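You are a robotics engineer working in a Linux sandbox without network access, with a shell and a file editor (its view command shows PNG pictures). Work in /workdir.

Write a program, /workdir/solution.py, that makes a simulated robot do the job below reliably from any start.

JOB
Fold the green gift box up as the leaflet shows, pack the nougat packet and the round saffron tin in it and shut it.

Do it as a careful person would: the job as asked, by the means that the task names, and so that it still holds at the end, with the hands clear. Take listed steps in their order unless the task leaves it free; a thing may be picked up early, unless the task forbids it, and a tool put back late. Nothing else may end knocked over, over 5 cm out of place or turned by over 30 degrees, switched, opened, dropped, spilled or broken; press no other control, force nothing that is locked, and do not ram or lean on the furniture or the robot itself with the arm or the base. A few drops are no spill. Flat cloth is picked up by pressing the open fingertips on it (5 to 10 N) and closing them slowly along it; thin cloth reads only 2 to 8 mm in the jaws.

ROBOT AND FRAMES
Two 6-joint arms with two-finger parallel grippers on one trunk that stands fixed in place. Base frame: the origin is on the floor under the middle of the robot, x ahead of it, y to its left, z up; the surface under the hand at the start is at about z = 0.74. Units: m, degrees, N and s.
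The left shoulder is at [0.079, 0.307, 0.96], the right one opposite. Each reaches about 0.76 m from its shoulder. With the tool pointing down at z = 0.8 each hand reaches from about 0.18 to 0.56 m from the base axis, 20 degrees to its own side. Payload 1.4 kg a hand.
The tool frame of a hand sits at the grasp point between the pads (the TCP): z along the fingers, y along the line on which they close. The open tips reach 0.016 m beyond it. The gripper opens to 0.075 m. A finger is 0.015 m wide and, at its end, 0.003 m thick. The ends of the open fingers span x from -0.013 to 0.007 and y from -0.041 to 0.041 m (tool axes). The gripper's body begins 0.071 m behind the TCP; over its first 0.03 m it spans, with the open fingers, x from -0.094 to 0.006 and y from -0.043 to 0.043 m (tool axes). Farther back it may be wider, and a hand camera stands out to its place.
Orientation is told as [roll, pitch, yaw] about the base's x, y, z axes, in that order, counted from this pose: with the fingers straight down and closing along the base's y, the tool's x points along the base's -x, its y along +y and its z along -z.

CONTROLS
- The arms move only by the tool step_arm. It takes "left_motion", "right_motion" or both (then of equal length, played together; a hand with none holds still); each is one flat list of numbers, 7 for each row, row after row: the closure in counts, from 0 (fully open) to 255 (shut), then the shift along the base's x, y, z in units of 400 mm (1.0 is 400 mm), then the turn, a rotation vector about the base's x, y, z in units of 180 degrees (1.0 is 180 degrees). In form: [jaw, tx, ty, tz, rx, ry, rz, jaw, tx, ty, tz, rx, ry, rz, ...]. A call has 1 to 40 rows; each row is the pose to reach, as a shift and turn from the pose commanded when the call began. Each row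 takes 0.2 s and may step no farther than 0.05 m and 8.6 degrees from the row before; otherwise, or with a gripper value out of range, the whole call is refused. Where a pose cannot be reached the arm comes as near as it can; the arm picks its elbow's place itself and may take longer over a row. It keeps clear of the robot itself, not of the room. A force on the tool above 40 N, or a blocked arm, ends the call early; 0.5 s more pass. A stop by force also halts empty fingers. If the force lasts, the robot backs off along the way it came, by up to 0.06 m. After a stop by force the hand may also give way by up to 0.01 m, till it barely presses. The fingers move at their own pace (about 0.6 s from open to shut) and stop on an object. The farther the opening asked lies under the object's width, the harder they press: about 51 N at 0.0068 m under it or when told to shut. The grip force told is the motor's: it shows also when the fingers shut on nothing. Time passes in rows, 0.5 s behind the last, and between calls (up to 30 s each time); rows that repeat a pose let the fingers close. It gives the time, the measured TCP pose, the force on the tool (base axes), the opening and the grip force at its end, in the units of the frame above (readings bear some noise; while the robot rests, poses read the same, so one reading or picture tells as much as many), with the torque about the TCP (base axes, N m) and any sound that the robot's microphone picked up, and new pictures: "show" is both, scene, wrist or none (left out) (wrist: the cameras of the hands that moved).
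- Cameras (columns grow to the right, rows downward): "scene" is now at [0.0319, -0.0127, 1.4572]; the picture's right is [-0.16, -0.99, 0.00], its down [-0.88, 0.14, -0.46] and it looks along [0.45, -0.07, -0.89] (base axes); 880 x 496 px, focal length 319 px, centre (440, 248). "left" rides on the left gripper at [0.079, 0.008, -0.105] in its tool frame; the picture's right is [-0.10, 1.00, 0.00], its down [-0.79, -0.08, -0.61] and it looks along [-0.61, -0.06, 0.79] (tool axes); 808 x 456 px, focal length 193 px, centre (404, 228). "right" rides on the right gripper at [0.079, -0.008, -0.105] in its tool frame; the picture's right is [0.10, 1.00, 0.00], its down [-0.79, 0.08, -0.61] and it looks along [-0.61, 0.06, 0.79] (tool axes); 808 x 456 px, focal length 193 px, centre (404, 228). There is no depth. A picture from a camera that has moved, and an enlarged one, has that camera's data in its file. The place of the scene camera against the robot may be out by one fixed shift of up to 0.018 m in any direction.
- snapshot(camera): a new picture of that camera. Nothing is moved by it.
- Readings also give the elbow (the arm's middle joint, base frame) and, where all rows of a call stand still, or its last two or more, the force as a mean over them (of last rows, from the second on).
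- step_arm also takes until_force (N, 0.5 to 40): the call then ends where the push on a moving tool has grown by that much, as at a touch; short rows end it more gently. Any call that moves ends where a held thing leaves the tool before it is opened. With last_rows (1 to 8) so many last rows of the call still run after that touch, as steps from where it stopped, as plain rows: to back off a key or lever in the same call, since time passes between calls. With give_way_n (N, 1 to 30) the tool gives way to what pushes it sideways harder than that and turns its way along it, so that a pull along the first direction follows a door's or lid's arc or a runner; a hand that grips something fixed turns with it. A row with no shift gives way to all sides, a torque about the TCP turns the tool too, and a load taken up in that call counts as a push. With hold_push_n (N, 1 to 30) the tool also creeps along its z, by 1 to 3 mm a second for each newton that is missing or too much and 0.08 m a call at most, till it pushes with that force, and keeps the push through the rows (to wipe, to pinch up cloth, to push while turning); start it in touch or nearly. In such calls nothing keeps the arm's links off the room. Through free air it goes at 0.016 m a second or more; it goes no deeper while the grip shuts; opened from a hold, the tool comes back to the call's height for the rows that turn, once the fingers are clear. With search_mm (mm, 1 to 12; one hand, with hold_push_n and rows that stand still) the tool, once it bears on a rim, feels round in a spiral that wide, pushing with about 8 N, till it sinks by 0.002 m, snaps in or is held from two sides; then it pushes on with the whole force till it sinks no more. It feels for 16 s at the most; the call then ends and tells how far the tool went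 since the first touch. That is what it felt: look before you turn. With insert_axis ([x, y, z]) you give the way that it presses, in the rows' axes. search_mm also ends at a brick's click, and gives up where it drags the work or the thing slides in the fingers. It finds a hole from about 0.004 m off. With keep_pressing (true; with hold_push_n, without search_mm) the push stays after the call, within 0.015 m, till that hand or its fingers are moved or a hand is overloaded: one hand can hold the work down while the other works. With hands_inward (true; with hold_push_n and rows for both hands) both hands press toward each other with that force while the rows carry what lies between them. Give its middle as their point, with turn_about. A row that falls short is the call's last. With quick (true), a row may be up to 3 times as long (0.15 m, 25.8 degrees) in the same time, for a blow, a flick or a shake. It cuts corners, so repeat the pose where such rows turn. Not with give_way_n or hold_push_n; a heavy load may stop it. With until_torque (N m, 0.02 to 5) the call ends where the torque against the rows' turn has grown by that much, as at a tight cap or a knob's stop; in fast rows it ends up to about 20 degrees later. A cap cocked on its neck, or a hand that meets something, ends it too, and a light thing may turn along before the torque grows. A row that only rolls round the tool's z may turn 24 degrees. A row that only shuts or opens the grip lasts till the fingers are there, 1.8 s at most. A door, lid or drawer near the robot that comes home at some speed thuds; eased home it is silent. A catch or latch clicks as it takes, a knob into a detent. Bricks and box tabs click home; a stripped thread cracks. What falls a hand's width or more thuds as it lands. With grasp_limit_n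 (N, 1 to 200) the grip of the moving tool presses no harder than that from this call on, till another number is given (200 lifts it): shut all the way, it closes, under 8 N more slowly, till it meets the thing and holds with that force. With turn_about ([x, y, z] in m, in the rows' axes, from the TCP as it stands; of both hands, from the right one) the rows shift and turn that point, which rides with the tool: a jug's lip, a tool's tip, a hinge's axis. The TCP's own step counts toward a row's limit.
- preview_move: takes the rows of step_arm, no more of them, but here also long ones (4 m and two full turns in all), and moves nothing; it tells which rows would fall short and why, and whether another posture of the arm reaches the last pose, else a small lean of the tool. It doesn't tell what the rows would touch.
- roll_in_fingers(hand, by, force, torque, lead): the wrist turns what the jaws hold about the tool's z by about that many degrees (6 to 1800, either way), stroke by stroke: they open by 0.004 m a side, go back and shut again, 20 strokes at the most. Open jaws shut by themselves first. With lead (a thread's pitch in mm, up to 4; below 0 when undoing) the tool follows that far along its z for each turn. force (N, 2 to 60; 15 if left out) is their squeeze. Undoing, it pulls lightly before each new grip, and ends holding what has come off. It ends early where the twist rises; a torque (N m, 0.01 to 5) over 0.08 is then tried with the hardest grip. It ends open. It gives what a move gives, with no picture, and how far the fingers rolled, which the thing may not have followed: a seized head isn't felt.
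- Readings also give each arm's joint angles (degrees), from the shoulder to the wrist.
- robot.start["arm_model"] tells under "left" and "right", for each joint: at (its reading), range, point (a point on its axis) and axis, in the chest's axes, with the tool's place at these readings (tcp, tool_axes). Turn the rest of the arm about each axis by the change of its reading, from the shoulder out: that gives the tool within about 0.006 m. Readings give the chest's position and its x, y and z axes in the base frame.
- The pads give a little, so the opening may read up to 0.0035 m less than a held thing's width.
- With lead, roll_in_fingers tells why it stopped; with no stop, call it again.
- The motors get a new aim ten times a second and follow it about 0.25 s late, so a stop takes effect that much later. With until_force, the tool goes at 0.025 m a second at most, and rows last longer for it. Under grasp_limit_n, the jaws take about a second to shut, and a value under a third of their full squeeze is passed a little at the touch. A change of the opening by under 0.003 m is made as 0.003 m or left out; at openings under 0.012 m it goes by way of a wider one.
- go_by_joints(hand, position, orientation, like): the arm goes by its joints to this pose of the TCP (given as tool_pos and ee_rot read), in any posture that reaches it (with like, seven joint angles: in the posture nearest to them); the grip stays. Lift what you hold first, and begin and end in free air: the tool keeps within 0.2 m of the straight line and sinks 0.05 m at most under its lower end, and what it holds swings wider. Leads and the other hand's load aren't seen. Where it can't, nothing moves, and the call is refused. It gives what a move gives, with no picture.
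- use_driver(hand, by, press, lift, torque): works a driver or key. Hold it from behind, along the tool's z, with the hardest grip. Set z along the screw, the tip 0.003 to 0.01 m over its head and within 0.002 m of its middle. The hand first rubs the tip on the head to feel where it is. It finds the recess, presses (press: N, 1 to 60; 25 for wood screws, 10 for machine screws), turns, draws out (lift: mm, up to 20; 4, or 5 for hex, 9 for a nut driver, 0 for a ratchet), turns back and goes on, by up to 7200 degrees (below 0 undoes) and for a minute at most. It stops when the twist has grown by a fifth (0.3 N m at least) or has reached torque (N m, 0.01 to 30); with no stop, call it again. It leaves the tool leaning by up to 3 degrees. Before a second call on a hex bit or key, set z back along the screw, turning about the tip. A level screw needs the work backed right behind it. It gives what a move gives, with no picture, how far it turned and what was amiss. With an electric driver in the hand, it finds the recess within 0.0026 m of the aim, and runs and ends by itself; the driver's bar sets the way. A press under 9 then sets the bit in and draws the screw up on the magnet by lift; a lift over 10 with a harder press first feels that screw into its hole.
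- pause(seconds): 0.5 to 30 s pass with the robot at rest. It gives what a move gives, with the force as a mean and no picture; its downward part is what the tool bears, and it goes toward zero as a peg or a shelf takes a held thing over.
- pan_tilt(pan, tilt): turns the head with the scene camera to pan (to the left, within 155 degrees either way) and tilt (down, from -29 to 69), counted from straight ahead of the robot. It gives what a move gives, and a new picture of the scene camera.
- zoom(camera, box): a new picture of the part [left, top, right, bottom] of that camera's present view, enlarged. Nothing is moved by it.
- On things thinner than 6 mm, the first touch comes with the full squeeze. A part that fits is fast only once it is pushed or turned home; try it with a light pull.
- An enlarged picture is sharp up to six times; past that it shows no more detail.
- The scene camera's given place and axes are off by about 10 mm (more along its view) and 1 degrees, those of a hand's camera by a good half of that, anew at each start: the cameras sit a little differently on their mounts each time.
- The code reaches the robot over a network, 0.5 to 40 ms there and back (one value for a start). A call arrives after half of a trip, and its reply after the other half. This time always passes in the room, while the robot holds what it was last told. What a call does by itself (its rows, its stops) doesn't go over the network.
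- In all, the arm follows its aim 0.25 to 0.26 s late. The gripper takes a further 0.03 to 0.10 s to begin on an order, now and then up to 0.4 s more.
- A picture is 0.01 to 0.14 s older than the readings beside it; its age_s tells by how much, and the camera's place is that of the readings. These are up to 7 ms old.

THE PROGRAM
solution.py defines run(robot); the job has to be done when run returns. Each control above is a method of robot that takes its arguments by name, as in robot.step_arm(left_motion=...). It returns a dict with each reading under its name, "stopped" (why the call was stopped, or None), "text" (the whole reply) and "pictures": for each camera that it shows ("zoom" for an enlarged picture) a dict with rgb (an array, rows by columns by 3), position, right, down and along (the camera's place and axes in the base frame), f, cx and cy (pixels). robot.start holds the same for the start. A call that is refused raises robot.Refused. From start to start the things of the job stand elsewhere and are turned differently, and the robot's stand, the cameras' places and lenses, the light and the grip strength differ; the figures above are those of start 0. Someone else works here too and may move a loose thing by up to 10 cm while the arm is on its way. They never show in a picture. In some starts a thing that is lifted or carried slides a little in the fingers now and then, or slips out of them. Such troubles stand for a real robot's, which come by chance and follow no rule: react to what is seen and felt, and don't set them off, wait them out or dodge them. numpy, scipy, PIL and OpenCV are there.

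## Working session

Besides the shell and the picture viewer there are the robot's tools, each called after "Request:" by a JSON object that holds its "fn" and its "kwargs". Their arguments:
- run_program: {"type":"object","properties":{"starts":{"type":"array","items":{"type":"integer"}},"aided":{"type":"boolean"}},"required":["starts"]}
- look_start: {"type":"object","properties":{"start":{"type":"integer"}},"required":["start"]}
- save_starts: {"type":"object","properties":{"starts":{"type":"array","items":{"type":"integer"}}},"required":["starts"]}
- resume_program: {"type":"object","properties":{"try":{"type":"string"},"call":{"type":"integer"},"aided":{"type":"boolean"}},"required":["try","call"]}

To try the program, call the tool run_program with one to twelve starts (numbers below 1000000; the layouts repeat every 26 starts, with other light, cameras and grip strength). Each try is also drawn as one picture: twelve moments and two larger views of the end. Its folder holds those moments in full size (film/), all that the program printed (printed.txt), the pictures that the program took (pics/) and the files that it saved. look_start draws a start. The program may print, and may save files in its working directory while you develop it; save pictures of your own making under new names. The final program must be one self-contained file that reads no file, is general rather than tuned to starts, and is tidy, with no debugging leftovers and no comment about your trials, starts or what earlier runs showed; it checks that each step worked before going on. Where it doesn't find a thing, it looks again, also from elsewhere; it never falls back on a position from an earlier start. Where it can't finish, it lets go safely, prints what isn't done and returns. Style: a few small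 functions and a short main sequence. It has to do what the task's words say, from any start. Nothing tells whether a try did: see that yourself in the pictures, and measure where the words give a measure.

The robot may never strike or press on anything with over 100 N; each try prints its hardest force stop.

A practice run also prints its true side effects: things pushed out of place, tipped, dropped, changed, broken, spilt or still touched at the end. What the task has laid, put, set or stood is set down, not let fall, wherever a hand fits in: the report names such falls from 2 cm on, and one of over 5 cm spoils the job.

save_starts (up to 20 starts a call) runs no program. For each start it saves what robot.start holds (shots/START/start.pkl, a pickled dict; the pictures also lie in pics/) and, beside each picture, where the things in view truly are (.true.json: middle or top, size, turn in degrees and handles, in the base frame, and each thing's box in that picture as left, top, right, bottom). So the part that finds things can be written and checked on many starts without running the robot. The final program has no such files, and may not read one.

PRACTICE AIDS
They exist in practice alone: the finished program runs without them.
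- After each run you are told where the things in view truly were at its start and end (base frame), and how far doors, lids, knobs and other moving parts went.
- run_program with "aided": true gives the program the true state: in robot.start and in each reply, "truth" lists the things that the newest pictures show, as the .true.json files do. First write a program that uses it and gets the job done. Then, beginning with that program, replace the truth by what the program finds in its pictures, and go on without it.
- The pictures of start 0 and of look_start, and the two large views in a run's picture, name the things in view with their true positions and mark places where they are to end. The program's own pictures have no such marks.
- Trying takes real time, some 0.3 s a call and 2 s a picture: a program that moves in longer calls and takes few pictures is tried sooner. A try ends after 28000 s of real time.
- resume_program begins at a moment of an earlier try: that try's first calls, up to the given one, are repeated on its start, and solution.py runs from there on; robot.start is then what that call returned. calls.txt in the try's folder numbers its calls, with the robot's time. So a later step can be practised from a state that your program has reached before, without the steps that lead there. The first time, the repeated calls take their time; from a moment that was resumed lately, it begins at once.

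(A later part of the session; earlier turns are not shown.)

```bash
cd /workdir; cat src/a_arm.py src/b_card.py
```

```text
import contextlib
import re
from itertools import islice, product

import cv2
import numpy as np
from scipy.ndimage import map_coordinates
from scipy.optimize import least_squares

# Lengths are in mm. The box frame has its origin under the middle of the box's floor, x toward
# the lid, y to the left and z up. Hand poses are written for the left hand and mirrored for the right.
LEFT, RIGHT = 1, -1
NAME = {LEFT: 'left', RIGHT: 'right'}
TABLE = 740.0
TRIES = 4
STIFFNESS = np.array([80, 80, 80, 10, 10, 10]) * 1000.0
EASY_POSTURE = np.radians([0, 30, 80, 30, 90, 0])
# Spheres (x, y, z, radius) that wrap the hand, in tool axes.
HAND_SPHERES = np.array([[0, 30, 0, 15], [0, -30, 0, 15], [-75, 28, -72, 25], [-75, -28, -72, 25], [-20, 28, -72, 25],
                         [-20, -28, -72, 25], [-44, 0, -135, 42], [30, 0, -130, 25], [95, 0, -115, 36]])


class Failed(Exception):
    """A step did not work."""


def turn(vector):
    return cv2.Rodrigues(np.asarray(vector, float))[0]


def turn_vector(matrix):
    return cv2.Rodrigues(matrix)[0].ravel()


def rx(deg): return turn([np.radians(deg), 0, 0])
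def ry(deg): return turn([0, np.radians(deg), 0])
def rz(deg): return turn([0, 0, np.radians(deg)])
def sin(deg): return np.sin(np.radians(deg))
def cos(deg): return np.cos(np.radians(deg))


def aim(lean=0, pitch=0, yaw=0):
    """Tool axes: the hand leans outward and toward the robot; at yaw 90 the jaws close along x."""
    return rx(-lean) @ ry(-pitch) @ rz(-yaw) @ np.diag([-1.0, 1, -1])


class Pose:
    """A fingertip's place, the tool's axes, the opening, which tip (1, -1, 0 for midway) and the force to exert."""

    def __init__(self, p, axes, gap=0, tip=0, force=(0, 0, 0), grip=False):
        self.p, self.axes, self.gap, self.tip = np.array(p, float), axes, gap, tip
        self.force, self.grip = np.array(force, float), grip

    def but(self, by=0, **changes):
        return Pose(**{**vars(self), 'p': self.p + by, **changes})

    def slack(self):
        return self.but(force=(0, 0, 0))

    def back(self, distance):
        return self.slack().but(by=-distance * self.axes[:, 2])

    def turned(self, matrix, about):
        return self.but(p=about + matrix @ (self.p - about), axes=matrix @ self.axes)

    def toward(self, other, t):
        def mix(a, b): return a + t * (b - a)
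        axes = turn(t * turn_vector(other.axes @ self.axes.T)) @ self.axes
        return Pose(mix(self.p, other.p), axes, mix(self.gap, other.gap), mix(self.tip, other.tip),
                    mix(self.force, other.force), other.grip)

    def rows_to(self, other, step):
        angle = np.degrees(np.linalg.norm(turn_vector(other.axes @ self.axes.T)))
        return max(np.linalg.norm(other.p - self.p) / step, angle / min(6, step / 2 + 1),
                   np.linalg.norm(other.force - self.force) / 2.5, abs(other.gap - self.gap) / 15)

    def offset(self):
        return np.array([1.5, self.tip * (self.gap / 2 + 1), 16])

    def jaw(self):
        return 255 if self.grip else int(round(255 * (1 - np.clip(self.gap, 0, 75) / 75)))


class Arm:
    """Kinematics of one arm, and the joint angles that it was last sent to."""

    def __init__(self, start, side):
        model, used = start['arm_model'][NAME[side]], [0, 1, 3, 4, 5, 6]
        chest = np.array(start['chest position'])
        self.side, self.name = side, NAME[side]
        self.at, self.limits = np.radians(model['at'])[used], np.radians(model['range'])[used]
        self.points = (np.array(model['point'])[used] + chest) * 1000
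        self.axes = np.array([a / np.linalg.norm(a) for a in np.array(model['axis'])[used]])
        self.tcp, self.tool = (np.array(model['tcp']) + chest) * 1000, turn(turn_vector(np.array(model['tool_axes']).T))
        self.error, self.mount = np.zeros(6), np.zeros(6)
        self.sent, self.wanted, self.lead, self.pose = self.read(start), self.read(start), np.zeros(6), None
        self.target = np.r_[self.sent, 0]

    def read(self, reply):
        return np.radians(np.delete(reply[self.name + '_joint angles'], 2))

    def forward(self, q):
        """TCP, tool axes, Jacobian and a point on each joint's axis."""
        rot, shift, axes, points = np.eye(3), np.zeros(3), [], []
        for axis, point, angle in zip(self.axes, self.points, q - self.at):
            axes.append(rot @ axis)
            points.append(rot @ point + shift)
            rot = rot @ turn(axis * angle)
            shift = points[-1] - rot @ point
        tcp, axes, points = rot @ self.tcp + shift, np.array(axes), np.array(points)
        return tcp, rot @ self.tool, np.vstack([np.cross(axes, tcp - points).T, axes.T]), points

    def inverse(self, tcp, axes, q):
        """Joint readings that truly put the tool there, or None."""
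        weight = np.array([1, 1, 1, 200, 200, 200])
        for q in (q, EASY_POSTURE):
            for _ in range(40):
                p, rot, jac, _ = self.forward(q + self.error)
                miss, jac = np.r_[tcp - p, turn_vector(axes @ rot.T)] * weight, jac * weight[:, None]
                if np.linalg.norm(miss) < 0.05:
                    return q
                step = np.linalg.solve(jac.T @ jac + 30 * np.eye(6), jac.T @ miss)
                q = np.clip(q + step * min(1, 0.4 / np.abs(step).max()), *self.limits.T)
        return None

    def lag(self, q):
        """How far each joint trails its command; the shoulder's friction grows with the arm's reach."""
        joints = self.forward(q)[3]
        elbow, wrist = (joints[[2, 4]] - joints[1])[:, :2] @ (joints[4] - joints[1])[:2] / np.linalg.norm((joints[4] - joints[1])[:2])
        return np.radians([0.3, 0.35 + abs(0.00105 * elbow + 0.00175 * wrist), 0.75, 0.8, 0.88, 0.75])

    def rows_to(self, q):
        (p0, r0), (p1, r1) = self.forward(self.sent)[:2], self.forward(q)[:2]
        return int(max(np.linalg.norm(p1 - p0) / 45, np.linalg.norm(turn_vector(r1 @ r0.T)) / np.radians(7.8))) + 1

    def spheres(self, q):
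        tcp, rot, _, j = self.forward(q)
        links = [j[4], j[3], (2 * j[3] + j[2]) / 3, (j[3] + 2 * j[2]) / 3, j[2]]
        return np.vstack([tcp + HAND_SPHERES[:, :3] @ rot.T, links]), np.r_[HAND_SPHERES[:, 3], 50, 59, 50, 50, 60]


class Rig:
    """Moves both arms through poses given in the box frame, allowing for their soft, sticky joints."""

    def __init__(self, robot):
        self.robot, self.reply = robot, robot.start
        self.arms = {side: Arm(robot.start, side) for side in NAME}
        self.origin, self.yaw, self.folds = np.array([370, 130, TABLE]), 0.0, {}
        self.scene, self.view, self.berth, self.clicks, self.laid = None, None, None, 0, set()

    def frame(self, side):
        return rz(self.yaw) @ np.diag([1.0, side, 1])

    def expect(self, side=0, **angles):
        """Note the angles at which creases should now stand; side 0 is for those in the middle."""
        self.folds.update({(side, panel.replace('_', ' ')): angle for panel, angle in angles.items()})

    def in_room(self, side, place, axes, gap=0):
        """The pose for a place in the base frame."""
        return Pose(self.frame(side).T @ (place - self.origin), rz(-side * self.yaw) @ axes, gap)

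    def tool(self, side, pose):
        frame = self.frame(side)
        return self.origin + frame @ (pose.p - pose.axes @ pose.offset()), frame @ pose.axes @ np.diag([1.0, side, 1])

    def pose_of(self, side, q, like):
        tcp, rot = self.arms[side].forward(q + self.arms[side].error)[:2]
        axes = self.frame(side).T @ rot @ np.diag([1.0, side, 1])
        return like.but(p=self.frame(side).T @ (tcp - self.origin) + axes @ like.offset(), axes=axes)

    def tip(self, side):
        """Where the fingertip is by the readings."""
        arm = self.arms[side]
        return self.pose_of(side, arm.read(self.reply), arm.pose).p

    def at(self, side):
        return self.arms[side].pose

    def set_box(self, origin, yaw):
        self.origin, self.yaw = np.array(origin, float), yaw
        for side, arm in self.arms.items():
            arm.pose = arm.pose and self.pose_of(side, arm.wanted, arm.pose)

    def solve(self, side, pose, q):
        q = self.arms[side].inverse(*self.tool(side, pose), q)
        if q is None:
            raise Failed('the %s hand cannot reach %s' % (NAME[side], pose.p.round()))
        return q

    def plan(self, paths, step, swing):
        """Joint angles and poses, row by row, for hands that keep in step; with swing, the first pose is reached by the joints."""
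        rows = {side: [(self.arms[side].wanted, self.at(side))] for side in paths}
        for index, goals in enumerate(zip(*paths.values())):
            legs = [(side, goal, *rows[side][-1]) for side, goal in zip(paths, goals)]
            if swing and index == 0:
                changes = [self.solve(side, goal, q) - q for side, goal, q, _ in legs]
                count = int(np.degrees(np.abs(changes).max()) / 4) + 1
                for (side, goal, q, _), change in zip(legs, changes):
                    rows[side] += [(q + change * (i + 1) / count, goal) for i in range(count)]
                continue
            count = int(max(last.rows_to(goal, step) for _, goal, _, last in legs)) + 1
            for side, goal, q, last in legs:
                for i in range(count):
                    between = last.toward(goal, (i + 1) / count)
                    q = self.solve(side, between, q)
                    rows[side].append((q, between))
        return {side: plan[1:] for side, plan in rows.items()}

    def targets(self, side, rows):
        """Joint targets that lead the wanted ones by the friction's lag and by the force to exert."""
        arm, out = self.arms[side], []
        for q, pose in rows:
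            arm.lead = np.clip(arm.lead + (q - arm.wanted) / np.radians(0.15), -1, 1)
            arm.wanted, arm.pose = q, pose
            push = arm.forward(q + arm.error)[2][:3].T @ self.frame(side) @ pose.force / STIFFNESS
            target = np.clip(q + arm.lag(q) * arm.lead + push, arm.limits[:, 0] + 0.005, arm.limits[:, 1] - 0.005)
            arm.target = np.r_[target, pose.jaw()]
            out.append(arm.target)
        return out

    def send(self, targets, options):
        """One call with the first of the targets (rows of {side: joints and jaw}); gives those that remain."""
        starts = {side: self.arms[side].forward(self.arms[side].sent)[:2] for side in targets[0]}
        motions, done = {side: [] for side in starts}, [0]
        while done[-1] < len(targets) and len(done) <= 40:
            row = targets[done[-1]]
            parts = max(self.arms[side].rows_to(target[:6]) for side, target in row.items())
            for side, target in row.items():
                arm, (p0, r0) = self.arms[side], starts[side]
                arm.sent = arm.sent + (target[:6] - arm.sent) / parts
                p, r = arm.forward(arm.sent)[:2]
                motions[side] += [target[6], *((p - p0) / 400), *(turn_vector(r @ r0.T) / np.pi)]
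            done.append(done[-1] + (parts == 1))
        self.reply = self.robot.step_arm(**{NAME[s] + '_motion': [float(v) for v in m] for s, m in motions.items()}, **options)
        self.clicks += self.reply['text'].count('click')
        stopped = self.reply['stopped'] or ''.join(re.findall(r'out of reach[^(]*\b%d\b' % (len(done) - 1), self.reply['text']))
        if 'left the tool' in stopped:
            for arm in self.arms.values():
                arm.sent = arm.read(self.reply)
            still = {side: arm.target for side, arm in self.arms.items()}
            return [{**still, **row} for row in targets[done[int(re.search(r'row (\d+)', stopped).group(1)) - 1]:]]
        if stopped:
            for side in NAME:
                self.restart(side)
            raise Failed('a move ended early: ' + stopped)
        return targets[done[-1]:]

    def move(self, paths, step=12, swing=False, hold=1, **options):
        """Run one hand or both ({side: pose or poses}) along straight lines, step mm a row."""
        plans = self.plan({side: p if isinstance(p, list) else [p] for side, p in paths.items()}, step, swing)
        targets = [dict(zip(plans, row)) for row in zip(*[self.targets(side, plan) for side, plan in plans.items()])]
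        targets += targets[-1:] * hold
        while targets:
            targets = self.send(targets, options)

    def restart(self, side):
        """Command the arm to where it is, so that later moves count from a known pose."""
        arm, now = self.arms[side], self.reply
        arm.sent, arm.wanted, arm.lead = arm.read(now), arm.read(now), np.zeros(6)
        arm.pose = self.pose_of(side, arm.wanted, arm.pose.slack())
        arm.target = np.r_[arm.sent, arm.pose.jaw()]
        with contextlib.suppress(self.robot.Refused):
            self.reply = self.robot.go_by_joints(hand=arm.name, position=now[arm.name + '_tool_pos'],
                                                 orientation=now[arm.name + '_ee_rot'], like=now[arm.name + '_joint angles'])

    def width(self, side):
        return self.reply[NAME[side] + '_grip_width'] * 1000

    def room(self, paths):
        """Least slack (mm or degrees) along the paths: to joint limits, the trunk and the other arm."""
        slack, spheres = [], {s: [a.spheres(a.wanted)] for s, a in self.arms.items()}
        for side, poses in paths.items():
            arm, q, spheres[side] = self.arms[side], EASY_POSTURE, []
            for pose in poses:
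                q = arm.inverse(*self.tool(side, pose), q)
                if q is None:
                    return -99
                slack.append(3 * np.degrees(np.abs(arm.limits - q[:, None]).min()))
                centres, radii = arm.spheres(q)
                spheres[side].append((centres, radii))
                slack.append((np.linalg.norm(np.maximum(centres[:, [0, 2]] - [160, 875], 0), axis=1) - radii).min())
        slack += [(np.linalg.norm(a[:, None] - b, axis=2) - ra[:, None] - rb).min()
                  for a, ra in spheres[LEFT] for b, rb in spheres[RIGHT]]
        return min(slack)

    def choose(self, paths_for, choices, enough=20):
        """The first of the choices whose paths leave enough room, else the roomiest."""
        rooms = []
        for choice in choices:
            rooms.append(self.room(paths_for(choice)))
            if rooms[-1] >= enough:
                break
        return choices[int(np.argmax(rooms))]


# The left half of the flat blank. Each panel: parent, a point on its crease, the turn that folds it, outline.
PANELS = {
    'floor': (None, None, None, [(-56.5, 0), (-56.5, 93), (56.5, 93), (56.5, 0)]),
    'front': ('floor', (-56.5, 0), ry, [(-105.5, 0), (-106.5, 4.5), (-110, 9), (-116, 11), (-116, 91.5), (-56.5, 91.5), (-56.5, 0)]),
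    'back': ('floor', (56.5, 0), lambda a: ry(-a), [(56.5, 0), (56.5, 91.5), (116, 91.5), (116, 0)]),
    'lid': ('back', (116, 0), lambda a: ry(-a), [(116, 0), (116, 83.5), (226.5, 83.5), (226.5, 0)]),
    'tuck': ('lid', (226.5, 0), lambda a: ry(-a), [(226.5, 0), (226.5, 78), (259, 78), (267, 76.4), (274, 71.5), (279, 64.5), (280.5, 56.5), (280.5, 0)]),
    'front ear': ('front', (0, 90), rx, [(-114.5, 90), (-112, 118), (-99, 144), (-62, 144), (-58.8, 141), (-58.8, 90)]),
    'back ear': ('back', (0, 90), rx, [(58.8, 90), (58.8, 141), (62, 144), (99, 144), (112, 118), (114.5, 90)]),
    'outer': ('floor', (0, 93), rx, [(-58, 93), (-58.3, 152), (58.3, 152), (58, 93)]),
    'top': ('outer', (0, 152), rx, [(-58.3, 152), (-54.5, 159), (54.5, 159), (58.3, 152)]),
    'inner': ('top', (0, 159), rx, [(-54.3, 159), (-51, 218.5), (51, 218.5), (54.3, 159)]),
    'wing': ('lid', (0, 82), rx, [(119, 82), (121.8, 93.6), (128.7, 105), (138.7, 115.3), (151.5, 124.7), (166, 133.1), (203.3, 133.1), (220.3, 82)]),
}


def placed(panel, angles):
    """The turn and shift that take a panel from the flat blank to its place, with its creases at these angles."""
    parent, crease, fold, _ = PANELS[panel]
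    if parent is None:
        return np.eye(3), np.zeros(3)
    (rot, shift), own, crease = placed(parent, angles), fold(angles.get(panel, 0)), np.array([*crease, 1.5])
    return rot @ own, shift + rot @ (crease - own @ crease)


def on(panel, angles, x, y, z=1.5):
    rot, shift = placed(panel, angles)
    return shift + rot @ [x, y, z]


def finger_points():
    """Points on the edges of the shut fingers, in tool axes from between their tips."""
    d = np.arange(0, 69, 1.5)
    wide = np.interp(d, [0, 10, 30, 45, 55, 68], [-5.5, -14.5, -36.5, -51.5, -65.5, -95])
    thick = np.interp(d, [0, 25, 68], [2, 7, 28])
    return np.vstack([np.c_[5.5 + t * (wide - 5.5), sign * (thick + t * (2.5 - thick)), -d]
                      for t in np.linspace(0, 1, 9) for sign in (1, -1)])


FINGER = finger_points()


def behind(panel, angles, x, y, axes, face=-1):
    """Shut fingers with their tips at (x, y) of a panel, just touching its outer (-1) or inner (1) face."""
    rot, shift = placed(panel, angles)
    points = FINGER @ axes.T @ rot + [x, y, 0]
    outline = np.float32(PANELS[panel][3])
    over = [cv2.pointPolygonTest(outline, (float(p[0]), abs(float(p[1]))), False) >= 0 for p in points]
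    depth = 1.5 + (-face * points[over, 2]).max()
    return Pose(shift + rot @ [x, y, 1.5 + face * depth], axes)
```

```bash
cd /workdir; cat src/c_see.py src/d_find.py dev/h.py
```

```text
SHARED = ('front', 'back', 'lid', 'tuck')
CREASES = [(0, p) for p in SHARED] + [(s, p) for s in NAME for p in PANELS if p not in SHARED + ('floor',)]
RIMS = {panel: np.vstack([np.linspace(a, b, int(np.hypot(*np.subtract(b, a)) / 5) + 1, endpoint=False)
                          for a, b in zip(corners, corners[1:] + corners[:1])]) for panel, (*_, corners) in PANELS.items()}
# Pale lines that show how a panel stands: its cut edges, or the front of the frame printed on the lid.
LINES = {**RIMS, 'lid': np.linspace((217, 0), (217, 65), 40)}


def half(folds, side):
    return {panel: angle for (s, panel), angle in folds.items() if s in (0, side)}


class View:
    """A picture, how much each pixel is like the card, the table or a pale line on the card, and the camera."""

    def __init__(self, picture, camera=None):
        self.rgb = cv2.GaussianBlur(picture['rgb'].astype(np.float32), (0, 0), 0.8)
        red, green = self.rgb[..., 0], self.rgb[..., 1]
        hue = (green - red) / (green + red + 12)
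        self.green = np.clip((hue - 0.02) / 0.1, 0, 1)
        self.bare = np.float32((hue < -0.04) | (hue < 0.04) & (red > 150))
        self.pale = cv2.morphologyEx(np.clip(-hue, -0.2, 0.05), cv2.MORPH_TOPHAT, np.ones((9, 9)))
        self.f, self.centre = picture['f'], np.array([picture['cx'], picture['cy']]) - 0.5
        axes = turn(turn_vector(np.array([picture[k] for k in ('right', 'down', 'along')]).T))
        self.place, self.axes = camera or (np.array(picture['position']) * 1000, axes)

    def project(self, points):
        local = (points - self.place) @ self.axes
        return self.centre + self.f * local[..., :2] / np.maximum(local[..., 2:], 10)

    def at_height(self, pixels, z):
        rays = np.insert((pixels - self.centre) / self.f, 2, 1, axis=-1) @ self.axes.T
        return self.place + rays * (z - self.place[2]) / rays[..., 2:]

    def pixels(self, origin, yaw, folds, side, panel, points, depth=None):
        """Where points of a panel show: at a depth in the card, else on its near face."""
        frame, (rot, shift) = rz(yaw) @ np.diag([1.0, side, 1]), placed(panel, half(folds, side))
        rot, shift = frame @ rot, origin + frame @ shift
        depth = depth or 3 * ((self.place - shift) @ rot[:, 2] > 1.5)
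        return self.project(shift + points @ rot[:, :2].T + depth * rot[:, 2])

    def rims(self, origin, yaw, folds):
        return [self.pixels(origin, yaw, folds, side, panel, rim) for side in NAME for panel, rim in RIMS.items()]

    def shape(self, rims, shrink=1):
        mask = np.zeros(np.array(self.green.shape) // shrink, np.float32)
        for rim in rims:
            cv2.fillPoly(mask, [np.int32(rim * 16 / shrink)], 1, shift=4)
        return mask


def sample(image, pixels):
    return map_coordinates(image, [pixels[..., 1], pixels[..., 0]], order=1)


def match_edges(view, rims, reach):
    """For the rim points on the card's outline: their indices, outward normals and the way to the edge in the picture."""
    points, mask = np.vstack(rims), view.shape(rims)
    normals = np.vstack([np.roll(rim, 1, 0) - np.roll(rim, -1, 0) for rim in rims])[:, ::-1] * [1, -1]
    normals /= np.linalg.norm(normals, axis=1, keepdims=True) + 1e-9
    covered = sample(mask, points[:, None] + np.array([-7, -3, 3, 7])[:, None] * normals[:, None]) @ [1, 1, -1, -1]
    index = np.flatnonzero(np.abs(covered) > 1.8)
    normals, steps = normals[index] * np.sign(covered[index, None]), np.arange(-reach - 4.5, reach + 4.6, 0.5)
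    lines = points[index, None] + steps[:, None] * normals[:, None]
    green, bare, steps = sample(view.green, lines), sample(view.bare, lines), steps[9:-9]
    score = (green[:, 7:-11] - green[:, 11:-7]) * green[:, 3:-15] * bare[:, 18:]
    best = (score * np.exp(-0.5 * (steps / reach) ** 2)).argmax(1)
    found = score[np.arange(len(best)), best] > 0.25
    return index[found], normals[found], steps[best[found]]


def fit_edges(view, rims_for, spread, reaches):
    """The small changes, of about this spread, that lay rims_for(changes) on the picture, and how many points agree."""
    x = np.zeros(len(spread))
    for reach in reaches:
        rims = rims_for(x * spread)
        index, normals, way = match_edges(view, rims, reach)
        slopes = np.array([((np.vstack(rims_for((x + d) * spread)) - np.vstack(rims))[index] * normals).sum(1) / 1e-3
                           for d in 1e-3 * np.eye(len(x))]).T
        step = np.zeros(len(x))
        for scale in np.geomspace(reach, 0.5 + reach / 8, 6):
            weighted = slopes.T / (scale ** 2 + (way - slopes @ step) ** 2) / 4
            step = np.linalg.solve(weighted @ slopes + np.eye(len(x)), weighted @ way - x)
        x += step
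    return x * spread, int((np.abs(way - slopes @ step) < 1.2).sum())


def search_box(view, origin, yaw, folds):
    """The place and turn at which the card's shape best covers the green of the picture."""
    seen = cv2.resize(view.green - view.bare, None, fx=0.25, fy=0.25, interpolation=cv2.INTER_AREA)
    for turns in (range(-40, 41, 8), range(-6, 7, 2)):
        tries = []
        for change in turns:
            shape = view.shape(view.rims(origin, yaw + change, folds), 4)
            template = (2 * shape - cv2.dilate(shape, np.ones((7, 7))))
            scores = cv2.matchTemplate(np.pad(seen, 50), template, cv2.TM_CCORR)
            tries.append(cv2.minMaxLoc(scores)[1::2] + (change,))
        _, spot, change = max(tries)
        origin, yaw = view.at_height(view.project(origin) + 4 * (np.array(spot) - 50), TABLE), yaw + change
    return origin, yaw


def fit_box(view, origin, yaw, folds):
    """How many points agree, and the place and turn of the box with about these folds."""
    def state(x):
        return origin + [*x[:2], 0], yaw + x[2], {**folds, **{c: folds[c] + d for c, d in zip(loose, x[3:])}}
    loose = [c for c in CREASES if c in folds]
    x, count = fit_edges(view, lambda x: view.rims(*state(x)), np.r_[10, 10, 4, [6] * len(loose)], (24, 16, 10, 6, 4, 2))
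    return count, *state(x)[:2]


def fit_camera(view, origin, yaw):
    """Correct the view's camera by the flat blank; gives how many points agree."""
    place, axes = view.place, view.axes

    def rims_for(x):
        view.place, view.axes = place + x[:3], turn(x[3:]) @ axes
        return view.rims(origin, yaw, {})
    x, count = fit_edges(view, rims_for, np.r_[[15] * 3, [0.06] * 3], (36, 28, 20, 12, 8, 5, 3, 2))
    rims_for(x)
    return count


# Hand poses (fingertip, then lean, pitch and yaw) from which a hand's camera sees the flat blank.
VIEWS = [(-60, 60, 130, 10, 0, 0), (0, 90, 130, 25, 5, 80), (-30, 30, 130, 20, 20, 40), (0, 0, 110, 50, -10, -30),
         (-20, 20, 110, 50, 30, -30), (-40, 160, 110, 65, 25, -20), (-100, 160, 110, 0, 20, -30), (-40, 80, 70, -10, 10, -30),
         (80, 180, 90, -10, 30, 90), (-20, 40, 70, 20, 30, 120), (40, 100, 110, 40, 25, 110), (60, 120, 90, 40, -10, 90),
         (30, 90, 70, 30, -5, 70)]
PARK = {LEFT: [350, 400, 930], RIGHT: [350, -160, 930]}


def park(rig, *sides):
    rig.move({s: rig.in_room(s, PARK[s], aim(20, 10, 20), rig.at(s).gap if rig.at(s) else 0) for s in sides}, swing=True)


def glance(rig, place, width):
    """An enlarged picture of the scene camera."""
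    middle, size = rig.scene.project(place), rig.scene.f * width / np.array([1660, 2945])
    reply = rig.robot.zoom(camera='scene', box=[int(v) for v in (*(middle - size), *(middle + size))])
    return View(reply['pictures']['zoom'], (rig.scene.place, rig.scene.axes))


def starts_for(rig, view):
    return (rig.origin, rig.yaw), search_box(view, rig.origin, rig.yaw, rig.folds)


def look(rig, view=None):
    """Measure where the box is."""
    rig.view = view or glance(rig, rig.origin + [75, 0, 0], 780)
    count, origin, yaw = max((fit_box(rig.view, *start, rig.folds) for start in starts_for(rig, rig.view)), key=lambda fit: fit[0])
    LOOKED(rig, rig.view, count, origin, yaw, rig.folds)  #D
    if count < 50:
        raise Failed('the box is not to be seen')
    rig.set_box(origin, yaw)


def measure(rig, side, **ranges):
    """Note the angles of these creases that best explain the last look, and give the first."""
    def score(angles):
        rig.expect(side, **dict(zip(ranges, angles)))
        box = rig.origin, rig.yaw, rig.folds
        lines = [view.pixels(*box, s, panel, LINES[panel], 1) for s in ([side] if side else NAME) for panel in panels]
        return (view.shape(view.rims(*box)) * seen).sum() + 300 * sample(view.pale, np.vstack(lines)).sum()
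    view, seen, panels = rig.view, rig.view.green - rig.view.bare, [name.replace('_', ' ') for name in ranges]
    best = max(product(*ranges.values()), key=score)
    rig.expect(side, **dict(zip(ranges, best)))
    LOG('  measured', side, dict(zip(ranges, best)), [LAST.get((side, p)) for p in panels])  #D
    return best[0]


def camera_on_blank(rig, view):
    """How many points agree, and the camera's place and axes in the frame of the flat blank."""
    fits, given = [], (view.place, view.axes)
    for origin, yaw in starts_for(rig, view):
        view.place, view.axes = given
        fits.append((fit_camera(view, origin, yaw), rz(-yaw) @ (view.place - origin), rz(-yaw) @ view.axes))
    return max(fits, key=lambda fit: fit[0])


def hand_view(rig, side):
    """The newest picture of a hand's camera, placed by the known errors, and that camera's nominal mount."""
    arm = rig.arms[side]
    view, q = View(rig.reply['pictures'][arm.name]), arm.read(rig.reply)
    tcp, rot = arm.forward(q)[:2]
    shift, tilt = rot.T @ (view.place - tcp), rot.T @ view.axes
    tcp, rot = arm.forward(q + arm.error)[:2]
    view.place, view.axes = tcp + rot @ (shift + arm.mount[:3]), rot @ turn(arm.mount[3:]) @ tilt
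    return view, shift, tilt


def shoot(rig, side, where):
    """The joint readings, the camera's nominal mount and its true place over the blank, or None."""
    pose = Pose(where[:3], aim(*where[3:]))
    if rig.room({side: [pose]}) < 8:
        return None
    rig.move({side: pose}, swing=True, hold=2, show='wrist')
    view, shift, tilt = hand_view(rig, side)
    count, place, axes = camera_on_blank(rig, view)
    return (side, rig.arms[side].read(rig.reply), shift, tilt, place, axes) if count > 110 else None


def fit_arms(rig, shots):
    """Find the errors of the joints and camera mounts, and the blank's true place, that explain the shots."""
    spread = np.r_[20, 20, 1.5, np.tile(np.r_[[0.045] * 6, [5] * 3, [0.01] * 3], 2)]

    def unpack(x):
        x = x * spread
        return rig.origin + [*x[:2], 0], rig.yaw + x[2], {LEFT: x[3:15], RIGHT: x[15:]}

    def misses(x):
        (origin, yaw, errors), out = unpack(x), [x]
        for side, q, shift, tilt, place, axes in shots:
            tcp, rot = rig.arms[side].forward(q + errors[side][:6])[:2]
            out += [tcp + rot @ (shift + errors[side][6:9]) - origin - rz(yaw) @ place,
                    230 * turn_vector(rot @ turn(errors[side][9:]) @ tilt @ (rz(yaw) @ axes).T)]
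        return np.concatenate(out)
    fit = least_squares(misses, np.zeros(len(spread)), loss='soft_l1', f_scale=2)
    origin, yaw, errors = unpack(fit.x)
    for side, arm in rig.arms.items():
        arm.error, arm.mount = np.split(errors[side], 2)
        LOG('cal', NAME[side], np.degrees(arm.error), errors[side][6:9], np.degrees(errors[side][9:]))  #D
    LOG('res', np.sqrt((fit.fun[27:].reshape(-1, 6) ** 2).mean(0)), np.abs(fit.fun[27:]).max().round(1), len(shots))  #D
    pickle.dump(shots, open('shots%d.pkl' % len(shots), 'wb'))  #D
    rig.set_box(origin, yaw)


def calibrate(rig, count):
    """Learn the arms' errors and the scene camera's place from the flat blank, which must lie still meanwhile."""
    look(rig)
    for _ in range(3):
        before, shots = rig.origin, {}
        for side in NAME:
            shots[side] = list(islice(filter(None, (shoot(rig, side, where) for where in VIEWS)), count))
            park(rig, side)
        look(rig)
        if np.linalg.norm(rig.origin - before) < 2 and min(map(len, shots.values())) >= count / 2:
            break
    else:
        raise Failed('the hands cannot get a steady view of the blank')
    _, place, axes = camera_on_blank(rig, rig.view)
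    fit_arms(rig, shots[LEFT] + shots[RIGHT])
    rig.scene.place, rig.scene.axes = rig.origin + rz(rig.yaw) @ place, rz(rig.yaw) @ axes


def find_blank(rig):
    park(rig, LEFT, RIGHT)
    for pan in (0, 25, -25):
        rig.scene = View(rig.robot.pan_tilt(pan=pan, tilt=62)['pictures']['scene'])
        with contextlib.suppress(Failed):
            look(rig, rig.scene)
            return
    raise Failed('the blank is not to be seen')


# ---- development harness
import pickle, os, sys, traceback, time
np.set_printoptions(precision=1, suppress=True, linewidth=220)
OUT = []; TRUE = {}; LAST = {}; DRY = False
def LOG(*a):
    if not DRY: open('log.txt', 'a').write(' '.join(map(str, a)) + '\n')
class Count:
    def __init__(s, r): s.r = r; s.n = 0; s.start = r.start; s.Refused = getattr(r, 'Refused', KeyError); s.last = None
    def __getattr__(s, k):
        def f(**a):
            s.n += 1; s.last = r = getattr(s.r, k)(**a)
            ex = [l for l in r['text'].split('\n') if not l.startswith(('clock', 'left_', 'right_', 'chest', 'head', 'left joints', 'right joints', 'stops so far'))]
            if ex and k in ('step_arm', 'pause'): LOG('  !%d' % s.n, str(ex)[:160])
            return r
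        return f
def I(v): return '(' + ','.join('%d' % round(x) for x in v) + ')'
def key(name):
    w = name.split()[3:]; s = {'left': 1, 'right': -1}.get(w[0], 0); w = ' '.join(w[1:] if s else w)
    return s, {'front wall': 'front', 'back wall': 'back', 'tuck flap': 'tuck', 'outer wall': 'outer', 'wall top': 'top', 'inner wall': 'inner', 'lid wing': 'wing'}.get(w, w)
def short(k): return {1: 'L', -1: 'R', 0: ''}[k[0]] + {'front': 'FW', 'back': 'BW', 'lid': 'LID', 'tuck': 'TK', 'front ear': 'fe', 'back ear': 'be', 'outer': 'ow', 'top': 'tp', 'inner': 'iw', 'wing': 'wg'}[k[1]]
def news(A, origin, yaw, folds={}):
    o = []; r = A.robot.last
    for t in r.get('truth') or []:
        TRUE[t['name']] = t
        if t['name'] == 'green gift box':
            d = np.array(t['centre']) * 1000 - origin - [0, 0, 1]; dy = t['yaw'] + 90 - yaw
            if np.abs(d).max() > 1.6 or abs(dy) > 1 or t['tilt']: o.append('box%s%.0f' % (I(d), dy) + (' tilt %s' % t['tilt'] if t['tilt'] else ''))
        elif 'now' in t and t['name'].startswith('green'):
            k = key(t['name']); bad = k in folds and abs(folds[k] - t['now']) > 6
            if abs(t['now'] - LAST.get(k, 0)) > (0.7 if k[1] == 'lid' and t['now'] > 75 else 2.5) or bad: LAST[k] = t['now']; o.append(short(k) + '=%.0f' % t['now'] + ('[%.0f]' % folds[k] if bad else ''))
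    return ' '.join(sorted(o))
def tips(A): return ' '.join('%s%s w%.0f' % (NAME[s][0], I(A.tip(s) - A.at(s).p), A.width(s)) for s in NAME if A.at(s) and abs(A.at(s).p[1]) < 245)
def T(A, cam=None, tag=''):
    if DRY: return
    o = ''
    if PEEK and 'truth' in A.robot.start: A.robot.snapshot(camera=NAME.get(cam, 'scene')); o = news(A, A.origin, A.yaw)
    f = sys._getframe(1); LOG('T%d' % A.robot.n, f.f_code.co_name, tag, o, '|', tips(A))
PEEK = True
def LOOKED(A, view, count, origin, yaw, folds):
    f = sys._getframe(2)
    LOG('L%d' % A.robot.n, f.f_code.co_name, 'n%d' % count, 'moved%s%.0f' % (I((origin - A.origin)[:2]), yaw - A.yaw), news(A, origin, yaw, folds), '|', tips(A))
    p = next(iter(A.robot.last['pictures'].values()))
    pickle.dump(dict(pic={**p, 'rgb': cv2.imencode('.png', p['rgb'])[1]}, cam=(view.place, view.axes), before=(A.origin, A.yaw, dict(A.folds)), after=(origin, yaw, folds), truth=A.robot.last.get('truth'), where=f.f_code.co_name), open('look%03d.pkl' % A.robot.n, 'wb'))
def SAW(A, name, score, top, yaw):
    r = A.robot.last; t = [t for t in r.get('truth') or [] if name in t['name']]; b = TRUE.get('green gift box'); news(A, A.origin, A.yaw)
    LOG('S%d' % A.robot.n, name[:3], '%.2f' % score, I(top), yaw, *(['true-seen', I(np.array([*t[0]['centre'][:2], t[0]['foot_top_z'][1]]) * 1000 - top), t[0]['yaw'], t[0]['tilt']] if t else []))
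    p = next(iter(r['pictures'].values()))
def pack(o):
    if type(o).__name__ in ('Arm', 'Pose', 'View'): return ('@', type(o).__name__, pack({k: v for k, v in vars(o).items() if k not in ('rgb', 'green', 'bare', 'pale')}))
    if isinstance(o, dict): return {k: pack(v) for k, v in o.items()}
    return o
def unpack(o):
    if isinstance(o, tuple) and len(o) == 3 and isinstance(o[0], str) and o[0] == '@':
        x = object.__new__(globals()[o[1]]); vars(x).update(unpack(o[2])); return x
    if isinstance(o, dict): return {k: unpack(v) for k, v in o.items()}
    return o
def stages(robot, todo, resume=None):
    if resume:
        d = unpack(pickle.load(open('/workdir/runs/%s/%s.pkl' % resume, 'rb')))
        A = object.__new__(Rig); A.robot = Count(robot); A.reply = robot.start; A.robot.n = d.pop('n'); vars(A).update(d); look(A)
    else: A = Rig(Count(robot))
    if DRY: A.origin = np.array(robot.BOX)
    t0 = time.time()
    for f in todo:
        try: f(A)
        except Failed as e:
            m = 'FAILED %s: %s %s' % (f.__name__, str(e)[:110], ['%s:%d' % (f.name, f.lineno) for f in traceback.extract_tb(e.__traceback__)][1:-1])
            if DRY: print(m, file=sys.stderr); park(A, LEFT, RIGHT); continue
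            print(m); LOG(m); return
        if not DRY: pickle.dump(pack({**{k: v for k, v in vars(A).items() if k not in ('robot', 'reply', 'view')}, 'n': A.robot.n}), open(f.__name__ + '.pkl', 'wb'))
        LOG('==', f.__name__, A.robot.n, '%.0fs' % (time.time() - t0))
    print('done')
```

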